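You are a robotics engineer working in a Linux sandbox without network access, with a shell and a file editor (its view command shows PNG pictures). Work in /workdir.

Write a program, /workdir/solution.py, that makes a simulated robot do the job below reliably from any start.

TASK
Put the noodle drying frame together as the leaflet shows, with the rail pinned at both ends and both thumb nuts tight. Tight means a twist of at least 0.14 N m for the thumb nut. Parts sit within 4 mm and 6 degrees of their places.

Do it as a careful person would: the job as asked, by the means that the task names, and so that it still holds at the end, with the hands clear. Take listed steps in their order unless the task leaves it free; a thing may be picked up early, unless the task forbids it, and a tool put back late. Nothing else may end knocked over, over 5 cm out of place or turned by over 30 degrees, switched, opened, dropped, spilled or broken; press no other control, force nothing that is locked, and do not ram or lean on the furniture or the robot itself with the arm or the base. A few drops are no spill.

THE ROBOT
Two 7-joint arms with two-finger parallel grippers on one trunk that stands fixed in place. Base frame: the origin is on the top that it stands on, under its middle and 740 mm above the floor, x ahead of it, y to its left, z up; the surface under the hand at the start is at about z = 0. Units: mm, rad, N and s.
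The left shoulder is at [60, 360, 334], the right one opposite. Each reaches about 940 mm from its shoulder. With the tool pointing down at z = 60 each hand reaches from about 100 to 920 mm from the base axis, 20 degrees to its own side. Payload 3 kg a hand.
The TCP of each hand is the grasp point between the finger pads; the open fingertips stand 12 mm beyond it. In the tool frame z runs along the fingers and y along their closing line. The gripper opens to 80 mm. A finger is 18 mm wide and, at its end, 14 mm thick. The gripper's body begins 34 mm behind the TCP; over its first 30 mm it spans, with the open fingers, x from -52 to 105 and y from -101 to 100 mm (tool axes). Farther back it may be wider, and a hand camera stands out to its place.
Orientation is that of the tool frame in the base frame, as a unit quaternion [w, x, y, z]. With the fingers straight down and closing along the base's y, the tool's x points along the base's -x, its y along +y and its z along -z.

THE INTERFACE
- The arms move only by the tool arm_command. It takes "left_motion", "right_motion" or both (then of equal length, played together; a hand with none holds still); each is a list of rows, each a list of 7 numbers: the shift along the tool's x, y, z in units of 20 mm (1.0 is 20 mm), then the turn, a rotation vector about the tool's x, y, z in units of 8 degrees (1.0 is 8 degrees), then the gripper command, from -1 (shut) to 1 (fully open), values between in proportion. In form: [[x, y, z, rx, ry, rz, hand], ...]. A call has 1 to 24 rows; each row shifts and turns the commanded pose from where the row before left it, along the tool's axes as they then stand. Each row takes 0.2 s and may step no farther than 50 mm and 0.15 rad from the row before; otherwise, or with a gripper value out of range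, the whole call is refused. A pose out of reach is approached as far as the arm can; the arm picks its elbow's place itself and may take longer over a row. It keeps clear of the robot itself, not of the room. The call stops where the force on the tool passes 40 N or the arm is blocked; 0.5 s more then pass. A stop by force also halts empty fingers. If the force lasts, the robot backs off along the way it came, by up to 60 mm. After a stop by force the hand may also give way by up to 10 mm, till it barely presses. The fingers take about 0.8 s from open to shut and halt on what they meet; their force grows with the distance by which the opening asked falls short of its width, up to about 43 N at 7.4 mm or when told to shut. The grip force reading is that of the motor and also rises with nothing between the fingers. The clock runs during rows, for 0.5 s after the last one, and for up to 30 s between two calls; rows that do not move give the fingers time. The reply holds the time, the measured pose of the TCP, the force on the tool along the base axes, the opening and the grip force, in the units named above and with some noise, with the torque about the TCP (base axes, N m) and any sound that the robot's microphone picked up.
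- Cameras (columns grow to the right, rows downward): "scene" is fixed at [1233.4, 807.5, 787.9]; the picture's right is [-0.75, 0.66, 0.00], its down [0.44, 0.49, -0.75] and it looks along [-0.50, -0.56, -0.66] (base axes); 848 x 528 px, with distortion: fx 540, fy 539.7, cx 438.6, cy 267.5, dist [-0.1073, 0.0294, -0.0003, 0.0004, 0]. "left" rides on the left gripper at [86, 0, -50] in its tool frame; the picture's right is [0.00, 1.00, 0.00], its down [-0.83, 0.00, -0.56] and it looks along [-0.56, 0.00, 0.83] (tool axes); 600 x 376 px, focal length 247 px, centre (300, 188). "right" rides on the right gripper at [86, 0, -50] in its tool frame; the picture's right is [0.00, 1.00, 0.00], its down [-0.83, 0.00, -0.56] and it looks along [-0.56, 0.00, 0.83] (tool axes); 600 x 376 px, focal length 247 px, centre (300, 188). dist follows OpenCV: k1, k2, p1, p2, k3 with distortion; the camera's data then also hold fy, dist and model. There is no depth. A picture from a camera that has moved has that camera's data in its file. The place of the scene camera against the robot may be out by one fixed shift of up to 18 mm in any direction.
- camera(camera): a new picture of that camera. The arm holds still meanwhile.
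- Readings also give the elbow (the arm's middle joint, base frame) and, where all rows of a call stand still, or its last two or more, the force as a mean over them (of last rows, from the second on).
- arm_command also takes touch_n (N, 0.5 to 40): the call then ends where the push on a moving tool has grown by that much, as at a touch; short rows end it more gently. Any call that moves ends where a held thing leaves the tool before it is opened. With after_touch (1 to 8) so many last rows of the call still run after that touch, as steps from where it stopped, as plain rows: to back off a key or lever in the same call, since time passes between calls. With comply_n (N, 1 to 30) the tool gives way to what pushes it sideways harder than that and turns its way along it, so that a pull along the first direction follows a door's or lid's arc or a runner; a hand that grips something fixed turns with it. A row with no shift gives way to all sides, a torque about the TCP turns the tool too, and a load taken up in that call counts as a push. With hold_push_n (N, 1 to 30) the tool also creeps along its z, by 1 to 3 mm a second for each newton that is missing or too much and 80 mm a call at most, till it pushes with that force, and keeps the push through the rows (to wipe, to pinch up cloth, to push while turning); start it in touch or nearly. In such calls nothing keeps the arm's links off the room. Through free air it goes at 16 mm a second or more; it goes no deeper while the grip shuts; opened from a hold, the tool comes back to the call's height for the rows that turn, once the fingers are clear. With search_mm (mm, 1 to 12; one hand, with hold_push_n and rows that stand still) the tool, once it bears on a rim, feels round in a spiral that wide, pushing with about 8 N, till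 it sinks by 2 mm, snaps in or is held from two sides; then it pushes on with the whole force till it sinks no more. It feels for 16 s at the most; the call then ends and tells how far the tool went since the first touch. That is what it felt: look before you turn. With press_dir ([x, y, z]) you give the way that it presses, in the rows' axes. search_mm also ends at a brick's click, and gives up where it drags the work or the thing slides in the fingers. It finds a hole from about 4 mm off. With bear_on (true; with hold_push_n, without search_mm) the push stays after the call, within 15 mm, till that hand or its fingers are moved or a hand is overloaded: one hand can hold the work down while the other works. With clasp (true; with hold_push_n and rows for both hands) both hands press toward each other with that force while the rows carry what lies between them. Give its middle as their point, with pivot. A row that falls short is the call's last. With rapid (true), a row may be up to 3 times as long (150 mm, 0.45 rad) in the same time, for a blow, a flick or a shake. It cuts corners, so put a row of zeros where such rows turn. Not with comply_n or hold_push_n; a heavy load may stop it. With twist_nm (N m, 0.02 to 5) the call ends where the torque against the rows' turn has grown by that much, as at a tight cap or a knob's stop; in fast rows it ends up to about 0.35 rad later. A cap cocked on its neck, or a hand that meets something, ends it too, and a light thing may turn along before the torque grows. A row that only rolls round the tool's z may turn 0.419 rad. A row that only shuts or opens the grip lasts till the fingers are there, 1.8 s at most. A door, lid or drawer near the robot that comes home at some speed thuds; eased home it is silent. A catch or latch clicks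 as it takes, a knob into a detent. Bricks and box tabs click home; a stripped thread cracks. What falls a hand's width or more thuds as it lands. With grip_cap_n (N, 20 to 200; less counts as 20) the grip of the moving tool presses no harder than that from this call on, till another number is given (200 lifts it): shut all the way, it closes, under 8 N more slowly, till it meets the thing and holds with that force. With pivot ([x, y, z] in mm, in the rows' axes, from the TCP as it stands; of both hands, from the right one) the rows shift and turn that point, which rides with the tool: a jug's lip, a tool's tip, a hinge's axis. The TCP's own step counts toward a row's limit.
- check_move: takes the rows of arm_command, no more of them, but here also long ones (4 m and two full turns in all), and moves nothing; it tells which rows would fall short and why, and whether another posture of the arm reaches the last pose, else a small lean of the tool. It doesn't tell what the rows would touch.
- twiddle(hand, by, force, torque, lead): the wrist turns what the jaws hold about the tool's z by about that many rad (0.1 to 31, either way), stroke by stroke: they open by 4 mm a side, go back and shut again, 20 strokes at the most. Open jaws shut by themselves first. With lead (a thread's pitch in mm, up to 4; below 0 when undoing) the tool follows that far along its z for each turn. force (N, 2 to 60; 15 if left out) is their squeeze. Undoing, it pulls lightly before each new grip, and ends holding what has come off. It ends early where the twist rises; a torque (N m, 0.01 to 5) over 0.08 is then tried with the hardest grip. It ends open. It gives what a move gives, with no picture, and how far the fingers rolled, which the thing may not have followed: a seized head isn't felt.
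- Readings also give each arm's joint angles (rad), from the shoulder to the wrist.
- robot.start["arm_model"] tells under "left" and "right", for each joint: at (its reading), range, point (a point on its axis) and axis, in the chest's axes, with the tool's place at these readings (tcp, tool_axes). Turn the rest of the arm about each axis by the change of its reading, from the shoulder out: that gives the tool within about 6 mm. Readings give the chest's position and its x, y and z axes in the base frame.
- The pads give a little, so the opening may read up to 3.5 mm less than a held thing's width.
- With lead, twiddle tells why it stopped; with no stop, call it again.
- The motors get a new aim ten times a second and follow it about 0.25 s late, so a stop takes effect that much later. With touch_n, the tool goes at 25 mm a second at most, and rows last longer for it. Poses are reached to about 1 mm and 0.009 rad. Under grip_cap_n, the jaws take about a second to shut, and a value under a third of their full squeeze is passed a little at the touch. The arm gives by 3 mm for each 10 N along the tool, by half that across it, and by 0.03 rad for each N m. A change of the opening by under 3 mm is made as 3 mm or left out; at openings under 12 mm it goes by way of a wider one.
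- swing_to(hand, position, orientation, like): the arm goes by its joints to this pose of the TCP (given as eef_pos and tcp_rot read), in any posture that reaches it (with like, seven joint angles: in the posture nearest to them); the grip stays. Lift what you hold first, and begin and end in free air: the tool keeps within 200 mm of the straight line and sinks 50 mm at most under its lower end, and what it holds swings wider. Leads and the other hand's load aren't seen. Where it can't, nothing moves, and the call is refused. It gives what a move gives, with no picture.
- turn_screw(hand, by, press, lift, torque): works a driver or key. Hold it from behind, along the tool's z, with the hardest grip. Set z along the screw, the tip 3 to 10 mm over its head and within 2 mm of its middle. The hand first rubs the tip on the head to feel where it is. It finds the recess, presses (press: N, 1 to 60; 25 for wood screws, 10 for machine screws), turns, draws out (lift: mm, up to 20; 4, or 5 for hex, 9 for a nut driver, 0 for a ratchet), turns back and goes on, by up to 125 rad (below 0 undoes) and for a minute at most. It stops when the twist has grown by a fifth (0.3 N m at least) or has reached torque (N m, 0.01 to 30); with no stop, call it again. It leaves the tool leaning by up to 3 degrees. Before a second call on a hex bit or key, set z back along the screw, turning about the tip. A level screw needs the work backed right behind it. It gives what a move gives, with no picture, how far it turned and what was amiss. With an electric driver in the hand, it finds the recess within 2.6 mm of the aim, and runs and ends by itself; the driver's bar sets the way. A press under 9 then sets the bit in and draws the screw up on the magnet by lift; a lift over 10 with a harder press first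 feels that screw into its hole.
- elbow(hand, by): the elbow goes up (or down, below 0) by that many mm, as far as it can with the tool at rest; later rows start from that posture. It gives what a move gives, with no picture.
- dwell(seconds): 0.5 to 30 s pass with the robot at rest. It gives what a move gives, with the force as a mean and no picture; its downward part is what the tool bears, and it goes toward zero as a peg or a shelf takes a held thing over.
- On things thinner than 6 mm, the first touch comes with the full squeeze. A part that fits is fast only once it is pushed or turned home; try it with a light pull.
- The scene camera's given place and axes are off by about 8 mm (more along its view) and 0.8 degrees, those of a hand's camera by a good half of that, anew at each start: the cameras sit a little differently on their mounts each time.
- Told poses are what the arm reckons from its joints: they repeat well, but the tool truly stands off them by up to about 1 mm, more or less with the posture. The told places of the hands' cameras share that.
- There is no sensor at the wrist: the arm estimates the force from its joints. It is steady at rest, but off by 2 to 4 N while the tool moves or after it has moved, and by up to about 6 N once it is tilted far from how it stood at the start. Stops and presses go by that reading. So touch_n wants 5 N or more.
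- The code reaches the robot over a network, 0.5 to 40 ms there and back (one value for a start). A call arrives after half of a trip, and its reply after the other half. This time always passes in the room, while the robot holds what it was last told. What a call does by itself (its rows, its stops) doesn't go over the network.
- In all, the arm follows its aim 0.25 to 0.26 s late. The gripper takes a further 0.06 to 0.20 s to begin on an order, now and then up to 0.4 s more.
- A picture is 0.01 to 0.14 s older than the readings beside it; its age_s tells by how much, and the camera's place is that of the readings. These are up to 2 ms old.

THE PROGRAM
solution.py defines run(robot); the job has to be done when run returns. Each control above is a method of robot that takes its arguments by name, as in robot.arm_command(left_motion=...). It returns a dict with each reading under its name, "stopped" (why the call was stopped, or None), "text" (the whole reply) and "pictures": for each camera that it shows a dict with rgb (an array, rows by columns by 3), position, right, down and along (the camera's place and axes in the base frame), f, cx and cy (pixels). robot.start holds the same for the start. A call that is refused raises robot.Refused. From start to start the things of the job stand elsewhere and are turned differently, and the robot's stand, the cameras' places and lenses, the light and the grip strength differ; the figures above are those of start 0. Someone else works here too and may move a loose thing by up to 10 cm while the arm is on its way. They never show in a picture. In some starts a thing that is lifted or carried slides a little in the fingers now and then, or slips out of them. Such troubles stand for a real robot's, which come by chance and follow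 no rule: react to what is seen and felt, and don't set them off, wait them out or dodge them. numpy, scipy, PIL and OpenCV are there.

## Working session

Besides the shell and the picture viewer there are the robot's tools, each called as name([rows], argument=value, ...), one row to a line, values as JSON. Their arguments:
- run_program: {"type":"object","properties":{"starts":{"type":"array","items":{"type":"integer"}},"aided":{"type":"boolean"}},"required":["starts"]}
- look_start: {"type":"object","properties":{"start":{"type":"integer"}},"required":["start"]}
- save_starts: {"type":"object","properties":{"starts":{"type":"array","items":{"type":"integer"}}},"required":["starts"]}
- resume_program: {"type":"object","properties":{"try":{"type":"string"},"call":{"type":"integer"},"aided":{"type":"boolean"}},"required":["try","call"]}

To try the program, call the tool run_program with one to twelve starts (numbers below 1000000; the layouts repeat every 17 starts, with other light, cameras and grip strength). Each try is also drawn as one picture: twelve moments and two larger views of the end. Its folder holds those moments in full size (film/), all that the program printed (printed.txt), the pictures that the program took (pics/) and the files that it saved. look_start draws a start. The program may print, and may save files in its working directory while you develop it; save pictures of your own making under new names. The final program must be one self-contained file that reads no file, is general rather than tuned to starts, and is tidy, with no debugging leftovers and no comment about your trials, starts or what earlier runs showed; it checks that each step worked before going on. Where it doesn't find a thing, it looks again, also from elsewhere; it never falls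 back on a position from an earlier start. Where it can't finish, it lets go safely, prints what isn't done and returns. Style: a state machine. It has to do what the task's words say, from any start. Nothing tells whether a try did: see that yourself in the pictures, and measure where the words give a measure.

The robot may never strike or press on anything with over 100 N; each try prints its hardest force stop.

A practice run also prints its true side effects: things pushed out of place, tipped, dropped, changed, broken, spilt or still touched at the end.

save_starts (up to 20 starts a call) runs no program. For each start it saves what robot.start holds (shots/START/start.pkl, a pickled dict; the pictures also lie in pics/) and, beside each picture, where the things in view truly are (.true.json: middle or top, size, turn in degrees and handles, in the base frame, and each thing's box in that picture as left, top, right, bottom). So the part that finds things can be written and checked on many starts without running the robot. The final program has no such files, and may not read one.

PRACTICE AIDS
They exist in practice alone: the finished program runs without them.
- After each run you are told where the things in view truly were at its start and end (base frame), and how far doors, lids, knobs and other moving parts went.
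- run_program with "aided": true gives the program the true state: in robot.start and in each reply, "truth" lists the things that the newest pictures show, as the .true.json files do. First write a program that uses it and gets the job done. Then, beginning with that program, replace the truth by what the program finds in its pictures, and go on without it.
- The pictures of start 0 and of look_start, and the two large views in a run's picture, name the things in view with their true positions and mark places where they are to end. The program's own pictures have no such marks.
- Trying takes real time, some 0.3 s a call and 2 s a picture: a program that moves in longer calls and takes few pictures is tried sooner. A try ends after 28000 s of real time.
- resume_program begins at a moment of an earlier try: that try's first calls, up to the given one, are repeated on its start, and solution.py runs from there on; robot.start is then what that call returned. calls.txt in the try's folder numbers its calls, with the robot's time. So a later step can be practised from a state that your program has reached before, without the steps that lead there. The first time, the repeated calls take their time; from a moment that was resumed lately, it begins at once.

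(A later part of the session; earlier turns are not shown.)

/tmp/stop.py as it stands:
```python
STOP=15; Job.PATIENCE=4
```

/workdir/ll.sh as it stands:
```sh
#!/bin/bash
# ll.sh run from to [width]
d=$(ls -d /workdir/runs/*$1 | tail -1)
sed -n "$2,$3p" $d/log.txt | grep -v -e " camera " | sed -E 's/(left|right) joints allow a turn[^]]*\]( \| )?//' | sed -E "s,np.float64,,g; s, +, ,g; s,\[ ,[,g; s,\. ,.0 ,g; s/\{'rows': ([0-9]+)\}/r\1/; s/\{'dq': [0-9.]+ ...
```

```bash
cd /workdir && ./ll.sh 025_start1 410 478 150 | grep -v -e swing | sed -E 's/\{[^}]*\}//' | cut -c1-150 | head -50
```

```text
CHECKPOINT 03 call 225 cpu 65.4
PLAN pin right 0.7 [510.0 244.0 29.] [0.0 -8.5 17.79 -90.73 -90.73 -52.38] False cpu 67.9
STATE pick
#227 t=294.6 arm_c r [614.3 -43.4 141.8] F[0.6 -1.6 0.3] gap 79.9 r2 
 = v100r
 = v101s
#235 t=304.3 arm_c r [509.4 235.3 91.3] F[-0.3 -4.9 3.1] gap 32.1 r4 
#236 t=306.1 arm_c r [508.9 235.1 47.1] F[0.5 -4.9 2.5] gap 32.1 r6 
#237 t=307.2 arm_c r [508.9 235.1 47.2] F[0.4 -5.0 2.6] gap 16.5 r2 
#238 t=308.5 arm_c r [508.8 234.8 101.1] F[0.2 -4.3 0.5] gap 16.5 r4 
STATE join
 = v102r
SLID [-12.4 0.29 15.55 90.53 90.81 52.32] [-10.85 -0.62 17.34 90.92 91.0 52.12] 0.28205128205128205 1.0
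 = v103r
 grip pin 0.97 37
 aim  inhand [-10.79 -0.67 17.31 156.15 0.06 89.47] seat [617.95 -8.11 105.61 -0.01 -0.08 84.06] host [-
#246 t=319.9 arm_c r [617.7 -18.2 156.2] F[1.0 -4.5 1.1] gap 16.5 r4 
#247 t=321.6 arm_c r [618.7 -17.4 153.8] F[1.3 -3.9 13.5] gap 16.5  
entered pin False [0.5 -1.2 30.2] [0.3 0.6 12.4]
#248 t=323.9 arm_c r [615.8 -37.3 164.6] F[1.6 -4.3 0.3] gap 16.5 r5 
 = v104r
 grip pin 0.97 37
 aim  inhand [-10.69 -0.62 17.3 156.12 0.07 89.54] seat [617.86 -8.12 105.59 -0.02 -0.09 84.06] host [
#250 t=325.4 arm_c r [617.5 -17.6 156.6] F[0.9 -5.2 2.2] gap 16.5 r4 
#251 t=326.9 arm_c r [618.1 -16.8 153.7] F[0.2 -4.1 11.2] gap 16.5  
entered pin False [1.1 -0.6 30.2] [-0.7 1.1 9.0 ]
#252 t=328.4 arm_c r [614.8 -37.4 164.9] F[-0.4 -4.7 0.8] gap 16.5 r5 
 = v105r
 grip pin 0.89 34
 aim  inhand [-10.69 -0.55 17.38 156.09 0.08 89.58] seat [617.79 -8.33 105.6 -0.0 -0.06 84.07] host [-2.
#254 t=329.9 arm_c r [617.1 -17.9 156.0] F[1.2 -3.0 2.2] gap 16.5 r4 
#255 t=331.4 arm_c r [618.0 -17.0 153.4] F[-0.6 -3.8 10.7] gap 16.5  
entered pin False [1.2 -0.6 29.9] [-1.8 -0.8 8.5]
#256 t=333.0 arm_c r [614.8 -38.0 164.8] F[0.2 -2.8 1.0] gap 16.5 r5 
 = v106r
SLID [-10.62 -0.49 17.63 156.08 0.09 89.58] [-10.35 -0.56 15.65 -152.12 -0.16 -96.14] 0.8157894736842105 1.0
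 aim  inhand [-10.33 -0.56 15.64 -152.12 -0.19 -96.09] seat [617.93 -9.39 105.64 0.04 -0.07 84.03] host 
#258 t=334.5 arm_c r [617.5 -18.5 154.2] F[0.5 -3.4 2.4] gap 16.5 r4 
#259 t=336.2 arm_c r [617.3 -19.1 145.9] F[0.6 -4.8 2.2] gap 16.5  
entered pin False [-0.0 0.2 24.2] [0.1 -1.4 -0.2]
#260 t=338.2 arm_c r [617.9 -19.0 123.1] F[-0.6 -5.3 7.5] gap 16.5  
home [0.2 -0.4 1.4] [-1.1 -1.9 5.1]
#261 t=339.8 arm_c r [617.8 -19.1 123.1] F[0.1 -4.8 1.3] gap 27.5 r2 
#262 t=341.3 arm_c r [613.8 -54.5 138.0] F[1.4 -2.6 0.9] gap 27.5 r5 
#263 t=342.8 arm_c r [613.8 -54.4 137.8] F[1.3 -2.6 0.9] gap 80.1 r2 
 = v107r
 = v108s
seated pin [-0.5 -0.17 -0.74 0.1 -0.87 -0.0 ]  0.95 [632.38 126.02 0.07 -0.0 0.01 84.15]
STATE choose
```

```bash
cd /workdir && wc -l src/* && cat go.sh build.py
```

```text
   178 src/a_geometry.py
   268 src/b_shapes.py
   209 src/c_fitting.py
   237 src/d_finding.py
   224 src/e_arm.py
   101 src/f_hands.py
   233 src/g_cell.py
   264 src/h_picking.py
   381 src/i_joining.py
   128 src/j_job.py
  2223 total
#!/bin/bash
# go.sh STOP [ck.pkl] [PATIENCE]
cd /workdir; echo "STOP=$1; Job.PATIENCE=${3:-2}" > /tmp/stop.py; python3 build.py xj.py /tmp/stop.py ${2#-}
"""build.py                       -> final solution.py
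   build.py exp.py [ck_x.pkl]     -> solution.py = sources + dev harness + experiment files (+ embedded checkpoint)"""
import glob,sys,base64,zlib,pickle
src='\n\n'.join(open(f).read().rstrip('\n')+'\n' for f in sorted(glob.glob('/workdir/src/*.py')))
if len(sys.argv)>1:
    src+='\n\nCK=None\n'+open('/workdir/harness.py').read()
    for f in sys.argv[1:]:
        if f.endswith('.pkl'):
            src+='\nCK=%r\n'%base64.b64encode(zlib.compress(open(f,'rb').read())); print('resume at call',pickle.load(open(f,'rb'))['call'])
        else: src+='\n\n'+open(f).read()
compile(src,'solution.py','exec')
open('/workdir/solution.py','w').write(src); print(len(src.splitlines()),'lines')
```

```bash
cd /workdir && cat src/a_geometry.py src/b_shapes.py
```

```text
import copy
import functools
import itertools
from types import SimpleNamespace

import cv2
import numpy as np
from scipy.optimize import linear_sum_assignment
from scipy.spatial import cKDTree
from scipy.spatial.transform import Rotation

# ----------------------------------------------------------------------------
# Geometry: poses are 4 x 4 matrices, lengths are mm, angles are degrees
# ----------------------------------------------------------------------------

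X, Y, Z = np.eye(3)
HANDS = ("left", "right")


def unit(v):
    v = np.asarray(v, float)
    return v / np.maximum(np.linalg.norm(v, axis=-1, keepdims=True), 1e-12)


def length(v):
    return float(np.linalg.norm(v))


def pose(rotation=None, position=(0, 0, 0)):
    T = np.eye(4)
    if rotation is not None:
        T[:3, :3] = rotation
    T[:3, 3] = position
    return T


def shift(x, y=None, z=None):
    return pose(None, x if y is None else (x, y, z))


def spin(vector):
    """Rotation matrix of a rotation vector in radians."""
    return cv2.Rodrigues(np.asarray(vector, float))[0]


def spin_of(R):
    """Rotation vector in radians of a rotation matrix or pose."""
    return Rotation.from_matrix(R[:3, :3]).as_rotvec()


def turn(axis, degrees):
    return pose(spin(unit(axis) * np.radians(degrees)))


def about(point, T):
    """The motion T carried out about a point instead of the origin."""
    return shift(point) @ T @ shift(-np.asarray(point, float))


def inverse(T):
    return pose(T[:3, :3].T, -T[:3, :3].T @ T[:3, 3])


def carry(T, points):
    return np.asarray(points, float) @ T[:3, :3].T + T[:3, 3]


def angle_between(a, b):
    return float(np.degrees(np.arccos(np.clip(unit(a) @ unit(b), -1, 1))))


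def apart(A, B):
    """Distance and angle between two poses."""
    return length(A[:3, 3] - B[:3, 3]), np.degrees(length(spin_of(inverse(A) @ B)))


def blend(A, B, s):
    R = A[:3, :3] @ spin(s * spin_of(inverse(A) @ B))
    return pose(R, (1 - s) * A[:3, 3] + s * B[:3, 3])


def heading(v):
    return float(np.degrees(np.arctan2(v[1], v[0])))


def levelled(T):
    """The pose set flat on the table."""
    return shift(*T[:2, 3], 0) @ turn(Z, heading(T[:3, 0]))


def aligned(a, b):
    """The smallest turn that takes the direction a into b."""
    axis = np.cross(unit(a), unit(b))
    return turn(axis, angle_between(a, b)) if length(axis) > 1e-9 else pose()


class Boxes:
    """Oriented boxes: poses (..., n, 4, 4) of their middles, half sizes (n, 3) and
    the radii (n) by which they are padded all round."""

    def __init__(self, poses=(), halves=(), radii=0.0):
        self.poses = np.asarray(poses, float) if len(poses) else np.zeros((0, 4, 4))
        self.halves = np.asarray(halves, float).reshape(-1, 3)
        self.radii = np.zeros(len(self.halves)) + radii

    def __len__(self):
        return len(self.halves)

    @classmethod
    def spanning(cls, *spans, rounded=0.0):
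        """From ((x0, x1), (y0, y1), (z0, z1)) ranges."""
        spans = np.array(spans, float)
        halves = np.abs(np.diff(spans, axis=2)[..., 0]) / 2
        return cls([shift(s.mean(1)) for s in spans], halves - rounded, rounded)

    @classmethod
    def capsule(cls, a, b, radius):
        a, b = np.asarray(a, float), np.asarray(b, float)
        way = (b - a) * (1 if b[2] >= a[2] else -1)
        return cls([shift((a + b) / 2) @ aligned(Z, way)], [(0, 0, length(way) / 2)], radius)

    @classmethod
    def joined(cls, groups):
        groups = [g for g in groups if len(g)]
        if not groups:
            return cls()
        return cls(np.concatenate([g.poses for g in groups], axis=-3),
                   np.concatenate([g.halves for g in groups]), np.concatenate([g.radii for g in groups]))

    def moved(self, T):
        return Boxes(T[..., None, :, :] @ self.poses, self.halves, self.radii)

    def grown(self, by):
        return Boxes(self.poses, self.halves, self.radii + by)

    def hide(self, points, eye):
        """Which of the points are hidden from the eye by these boxes."""
        if not len(self) or not len(points):
            return np.zeros(len(points), bool)
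        R, c, half = self.poses[:, :3, :3], self.poses[:, :3, 3], self.halves + self.radii[:, None]
        middle = points.mean(0)
        way = middle - eye
        s = np.clip((c - eye) @ way / (way @ way), 0, 1)
        reach = np.linalg.norm(points - middle, axis=1).max() + np.linalg.norm(half, axis=1)
        near = np.linalg.norm(eye + s[:, None] * way - c, axis=1) < reach
        R, c, half = R[near], c[near], half[near, None]
        start = (eye - c)[:, None] @ R
        step = (points - eye) @ R
        step = np.where(np.abs(step) < 1e-9, 1e-9, step)
        a, b = (-half - start) / step, (half - start) / step
        enter, leave = np.minimum(a, b).max(2), np.maximum(a, b).min(2)
        return ((enter < leave) & (enter > 0) & (enter < 1)).any(0)

    def gaps(self, other, limit=40.0):
        """Least separation of each of these boxes from the others, at most limit."""
        poses = self.poses.reshape(-1, 4, 4)
        result = np.full(len(poses), float(limit))
        if not len(self) or not len(other):
            return result.reshape(self.poses.shape[:-2])
        index = np.arange(len(poses)) % len(self)
        halves, radii = self.halves[index], self.radii[index]
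        reach = np.linalg.norm(halves, axis=1) + radii + limit
        for T, half, radius in zip(other.poses, other.halves, other.radii):
            offset = (poses[:, :3, 3] - T[:3, 3]) @ T[:3, :3]
            outside = np.sign(offset) * np.maximum(np.abs(offset) - half, 0)
            i = np.flatnonzero(np.einsum("nk,nk->n", outside, outside) < (reach + radius) ** 2)
            if not len(i):
                continue
            A = poses[i, :3, :3].transpose(0, 2, 1) @ T[:3, :3]
            B = np.broadcast_to(np.eye(3), A.shape)
            crossed = np.cross(A[:, :, None], B[:, None]).reshape(-1, 9, 3)
            axes = np.concatenate([A, B, crossed, outside[i, None]], axis=1)
            norms = np.linalg.norm(axes, axis=2)
            gap = (np.abs(axes @ offset[i, :, None])[..., 0] - np.abs(axes) @ half
                   - (np.abs(axes @ A.transpose(0, 2, 1)) @ halves[i, :, None])[..., 0])
            gap = np.where(norms > 1e-3, gap / np.maximum(norms, 1e-3), -np.inf).max(1)
            result[i] = np.minimum(result[i], gap - radii[i] - radius)
        return result.reshape(self.poses.shape[:-2])
# ----------------------------------------------------------------------------
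# Models of the parts, each in the axes that it has in the finished frame:
# x along the plank, y across it, z up
# ----------------------------------------------------------------------------

PLANK_TOP = 28.0
POST_X = 116.0           # middle of each upright from the middle of the plank
TENON = 25.0             # length of an upright's lower tenon
WINDOW = 70.0            # height of the rail's window over the lower shoulder
SHOULDER = 170.0         # height of the upper shoulder over the lower one
NECK_TOP = 190.0         # end of the upper tenon
STUD_TOP = 207.0
RAIL_END = 152.0
PIN_X = 134.0
SHANK = 28.0
ARM_TOP = 22.0
NOTCHES = (-92.0, -62.0, -32.0, 32.0, 62.0, 92.0)
NOTCH_FLOOR = 12.0
ROD_RADIUS = 6.0
NUT_TOP = 16.0


class Shape:
    """Edges to be matched with pictures, and boxes that stand for the solid."""

    STEP = 2.5

    def __init__(self, kind, colour):
        self.kind, self.colour = kind, colour
        self.edges = np.zeros((0, 14))   # point, tangent, both face normals, convex, smooth
        self.lathes = []
        self.solid = Boxes()             # lies within the part: what hides things
        self.hull = Boxes()              # encloses the part: what the robot avoids

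    def edge(self, a, b, n1, n2, convex=True):
        a, b = np.asarray(a, float), np.asarray(b, float)
        count = max(1, int(length(b - a) / self.STEP) - 1)
        s = np.linspace(0, 1, count + 2)[1:-1, None]
        rest = np.tile(np.r_[unit(b - a), unit(n1), unit(n2), convex, False], (count, 1))
        self.edges = np.vstack([self.edges, np.hstack([a + s * (b - a), rest])])

    def prism(self, outline, axes, low, high, hole=False):
        """An anticlockwise outline in the first two axes, drawn out along the third."""
        u, v, w = np.array(axes, float)
        outline = np.array(outline[::-1] if hole else outline, float)
        sides = np.roll(outline, -1, 0) - outline
        points = outline[:, :1] * u + outline[:, 1:] * v
        normals = unit(sides[:, 1:] * u - sides[:, :1] * v)
        for k, a in enumerate(points):
            b = points[(k + 1) % len(points)]
            self.edge(a + low * w, b + low * w, normals[k], -w)
            self.edge(a + high * w, b + high * w, normals[k], w)
            convex = sides[k - 1, 0] * sides[k, 1] > sides[k - 1, 1] * sides[k, 0]
            self.edge(a + low * w, a + high * w, normals[k - 1], normals[k], convex)

    def ring(self, T, radius, before, after, convex=True, smooth=False):
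        """A circle about T's z between two faces with (radial, axial) normals."""
        a = np.linspace(0, 2 * np.pi, max(16, int(radius * 3.5)), endpoint=False)
        out = np.c_[np.cos(a), np.sin(a), 0 * a] @ T[:3, :3].T
        axis = T[:3, 2]
        rows = np.hstack([T[:3, 3] + radius * out, np.cross(axis, out),
                          before[0] * out + before[1] * axis, after[0] * out + after[1] * axis,
                          np.tile([convex, smooth], (len(a), 1))])
        self.edges = np.vstack([self.edges, rows])

    def lathe(self, profile, T=pose()):
        """A (radius, height) profile, from the bottom up, turned about T's z."""
        profile = np.array(profile, float)
        sides = unit(np.diff(profile, axis=0))
        normals = np.c_[sides[:, 1], -sides[:, 0]]
        for k in range(1, len(sides)):
            convex = sides[k - 1, 0] * sides[k, 1] > sides[k - 1, 1] * sides[k, 0]
            self.ring(T @ shift(0, 0, profile[k, 1]), profile[k, 0], normals[k - 1], normals[k], convex,
                      smooth=sides[k - 1] @ sides[k] > 0.8)
        for (r0, h0), (r1, h1), normal in zip(profile, profile[1:], normals):
            if h1 - h0 > 1.5:
                self.lathes.append((T, r0, h0, r1, h1, normal))
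                r = min(r0, r1)
                core = Boxes.spanning(*[((-a * r, a * r), (-b * r, b * r), (h0, h1))
                                        for a, b in ((.92, .38), (.7, .7), (.38, .92))])
                self.solid = Boxes.joined([self.solid, core.moved(T)])

    def fill(self, *spans):
        self.solid = Boxes.joined([self.solid, Boxes.spanning(*spans)])

    @functools.cache
    def inner_points(self):
        """Points spread evenly through the solid."""
        random, volumes = np.random.default_rng(0), self.solid.halves.prod(1)
        boxes = random.choice(len(volumes), 160, p=volumes / volumes.sum())
        return np.array([carry(self.solid.poses[k], random.uniform(-0.95, 0.95, 3) * self.solid.halves[k])
                         for k in boxes])

    def middle(self):
        return (self.edges[:, :3].min(0) + self.edges[:, :3].max(0)) / 2

    def outline(self, eye):
        """Points, tangents, outward directions, convexity and whether they are on
        the silhouette, of the edges that face an eye (given in the part's axes)."""
        e = self.edges
        sight = eye - e[:, :3]
        front1, front2 = (sight * e[:, 6:9]).sum(1) > 0, (sight * e[:, 9:12]).sum(1) > 0
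        keep = np.select([e[:, 13] > 0, e[:, 12] > 0], [front1 ^ front2, front1 | front2], front1 & front2)
        rows = [np.c_[e[:, :6], unit(e[:, 6:9] + e[:, 9:12]), e[:, 12], front1 ^ front2][keep]]
        for T, r0, h0, r1, h1, (radial, axial) in self.lathes:
            local = carry(inverse(T), eye)
            cosine = (r0 * radial - axial * (local[2] - h0)) / (radial * np.hypot(*local[:2]) + 1e-9)
            if abs(cosine) >= 1:
                continue
            for a in np.arctan2(local[1], local[0]) + np.array([-1, 1]) * np.arccos(cosine):
                out, axis = T[:3, :3] @ (np.cos(a), np.sin(a), 0), T[:3, 2]
                start, end = (T[:3, 3] + r * out + h * axis for r, h in ((r0, h0), (r1, h1)))
                count = max(1, int((h1 - h0) / 2) - 1)
                s = np.linspace(0, 1, count + 2)[1:-1, None]
                rest = np.r_[unit(end - start), radial * out + axial * axis, 1, 1]
                rows.append(np.hstack([start + s * (end - start), np.tile(rest, (count, 1))]))
        rows = np.vstack(rows)
        return rows[:, :3], rows[:, 3:6], rows[:, 6:9], rows[:, 9] > 0, rows[:, 10] > 0


def rectangle(half_u, half_v, u=0.0, v=0.0):
    return [(u - half_u, v - half_v), (u + half_u, v - half_v),
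            (u + half_u, v + half_v), (u - half_u, v + half_v)]


def mirrored(half_outline):
    return list(half_outline) + [(-u, v) for u, v in half_outline[::-1]]


def both(half):
    return -half, half


def plank_shape():
    s = Shape("plank", "brown")
    s.prism(rectangle(150, 60), (X, Y, Z), 0, PLANK_TOP)
    for side in both(1):
        s.prism(rectangle(8.5, 15.5, side * POST_X), (X, Y, Z), 0, PLANK_TOP, hole=True)
        s.fill((both(150), (side * 15.5, side * 60), (0, PLANK_TOP)),
               ((side * (POST_X + 8.5), side * 150), both(60), (0, PLANK_TOP)))
    s.fill((both(POST_X - 8.5), both(60), (0, PLANK_TOP)))
    s.hull = Boxes.spanning((both(150), both(60), (0, PLANK_TOP)))
    return s


def upright_shape():
    s, half = Shape("upright", "pale"), 10.6
    s.prism(mirrored([(15, -TENON), (15, 0), (23, 0), (23, SHOULDER), (10, SHOULDER), (10, NECK_TOP)]),
            (Y, Z, X), -8, 8)
    s.prism(rectangle(half, half, 0, WINDOW), (Y, Z, X), -8, 8, hole=True)
    s.lathe([(3, NECK_TOP), (3, STUD_TOP), (0, STUD_TOP)])
    tenons = (both(8), both(15), (-TENON, 0)), (both(8), both(10), (SHOULDER, NECK_TOP))
    s.fill((both(8), both(23), (0, WINDOW - half)), (both(8), both(23), (WINDOW + half, SHOULDER)),
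           (both(8), (half, 23), (0, SHOULDER)), (both(8), (-23, -half), (0, SHOULDER)), *tenons)
    s.hull = Boxes.spanning((both(8), both(23), (0, SHOULDER)), *tenons,
                            (both(3), both(3), (NECK_TOP, STUD_TOP)))
    return s


def rail_shape():
    s, body, tip = Shape("rail", "brown"), RAIL_END - 4, 8.4
    for a, b in itertools.product(both(1), both(1)):
        s.edge((-body, 10 * a, 10 * b), (body, 10 * a, 10 * b), a * Y, b * Z)
        for u, v in ((Y, Z), (Z, Y)):
            taper = b * u + 0.4 * a * X
            for x, half, neighbour in ((RAIL_END, tip, a * X), (body, 10, b * u)):
                middle = a * x * X + half * b * u
                s.edge(middle - half * v, middle + half * v, neighbour, taper)
        s.ring(shift(a * PIN_X, 0, 10 * b), 4.6, (0, b), (0, b))
    s.fill((both(body), both(10), both(10)), (both(RAIL_END), both(tip), both(tip)))
    s.hull = Boxes.spanning((both(RAIL_END), both(10), both(10)))
    return s


def arm_shape():
    s, half, bevel = Shape("arm", "brown"), 6.6, 2.0
    side, lands = [(108, 0), (108, ARM_TOP - bevel), (108 - bevel, ARM_TOP)], [108 - bevel]
    for y in NOTCHES[:2:-1]:
        side += [(y + half + bevel, ARM_TOP), (y + half, ARM_TOP - bevel), (y + half, NOTCH_FLOOR),
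                 (y - half, NOTCH_FLOOR), (y - half, ARM_TOP - bevel), (y - half - bevel, ARM_TOP)]
        lands += [y + half + bevel, y - half - bevel]
    side[-2:] = [(NOTCHES[3] - half, ARM_TOP)]
    s.prism(mirrored(side), (Y, Z, X), -14, 14)
    s.prism(rectangle(8.5, 10.5), (X, Y, Z), 0, ARM_TOP, hole=True)
    for sign in both(1):
        s.fill((both(14), (sign * 10.5, sign * 108), (0, NOTCH_FLOOR)),
               (both(14), (sign * 10.5, sign * (NOTCHES[3] - half)), (0, ARM_TOP)),
               ((sign * 8.5, sign * 14), both(10.5), (0, ARM_TOP)),
               *[(both(14), (sign * a, sign * b), (0, ARM_TOP)) for a, b in zip(lands[:-1:2], lands[1::2])])
    s.hull = Boxes.spanning((both(14), both(108), (0, ARM_TOP)))
    return s


def pin_shape():
    s = Shape("pin", "red")
    s.lathe([(0, -SHANK), (3.2, -SHANK), (4, 0.9 - SHANK), (4, 0), (8, 0), (9, 1), (9, 15), (6, 20), (0, 20)])
    s.hull = Boxes.spanning((both(4), both(4), (-SHANK, 0)), (both(8.5), both(8.5), (0, 20)))
    return s


def nut_shape():
    s = Shape("nut", "brass")
    s.lathe([(0, 0), (7, 0), (7, 5.5), (12.5, 5.5), (12.5, NUT_TOP - 1), (11.5, NUT_TOP), (0, NUT_TOP)])
    s.ring(shift(0, 0, NUT_TOP - 0.8), 3.1, (0, 1), (0, 1))
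    s.hull = Boxes.spanning((both(12), both(12), (0, NUT_TOP)))
    return s


def rod_shape():
    s = Shape("rod", "pale")
    s.lathe([(0, -150), (ROD_RADIUS, -150), (ROD_RADIUS, 150), (0, 150)], turn(Y, 90))
    s.hull = Boxes.spanning((both(150), both(ROD_RADIUS), both(ROD_RADIUS)))
    return s


def block_shape():
    s = Shape("block", "blue")
    s.prism(rectangle(50, 20), (X, Y, Z), 0, 30)
    for side in both(1):
        s.ring(shift(side * 25, 0, 30), 5, (0, 1), (0, 1))
    s.fill((both(50), both(20), (0, 30)))
    s.hull = s.solid
    return s


def leaflet_shape():
    """The origin is the middle of the sheet's lower edge; the print faces along x."""
    s, lean = Shape("leaflet", "paper"), turn(Y, -30)
    sheet = carry(lean, [(0, y, z) for y, z in rectangle(210, 150, 0, 150)])
    for a, b in zip(sheet, np.roll(sheet, -1, 0)):
        out = np.cross(b - a, lean[:3, 0])
        s.edge(a, b, lean[:3, 0] + 1e-5 * out, -lean[:3, 0] + 1e-5 * out)
    s.solid = Boxes.spanning(((-2, -0.5), both(209), (1, 299))).moved(lean)
    s.hull = Boxes.joined([Boxes.spanning(((-12, 0), both(210), (0, 300))).moved(lean),
                           Boxes.spanning(((-185, 0), both(210), (0, 6)),
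                                          ((-185, -110), both(210), (0, 190)))])
    return s


SHAPES = {s.kind: s for s in (plank_shape(), upright_shape(), rail_shape(), arm_shape(), pin_shape(),
                              nut_shape(), rod_shape(), block_shape(), leaflet_shape())}


class Node:
    """A pose relative to a parent: the room (None), another node or a hand's name."""

    def __init__(self, local, parent=None):
        self.local, self.parent = local, parent
        self.anchor = None      # the middle of its leeway, if that is not where it was last seen

    def attach(self, parent, local):
        self.parent, self.local, self.anchor = parent, local, local if parent else None

    def chain(self, tools):
        parent = tools[self.parent] if isinstance(self.parent, str) else self.parent
        return [self] + (parent.chain(tools) if parent else [])

    def world(self, tools=None):
        T = np.eye(4)
        for node in self.chain(tools):
            T = node.local @ T
        return T


class Part(Node):
    def __init__(self, kind, local, parent=None):
        super().__init__(local, parent)
        self.kind, self.shape = kind, SHAPES[kind]
```

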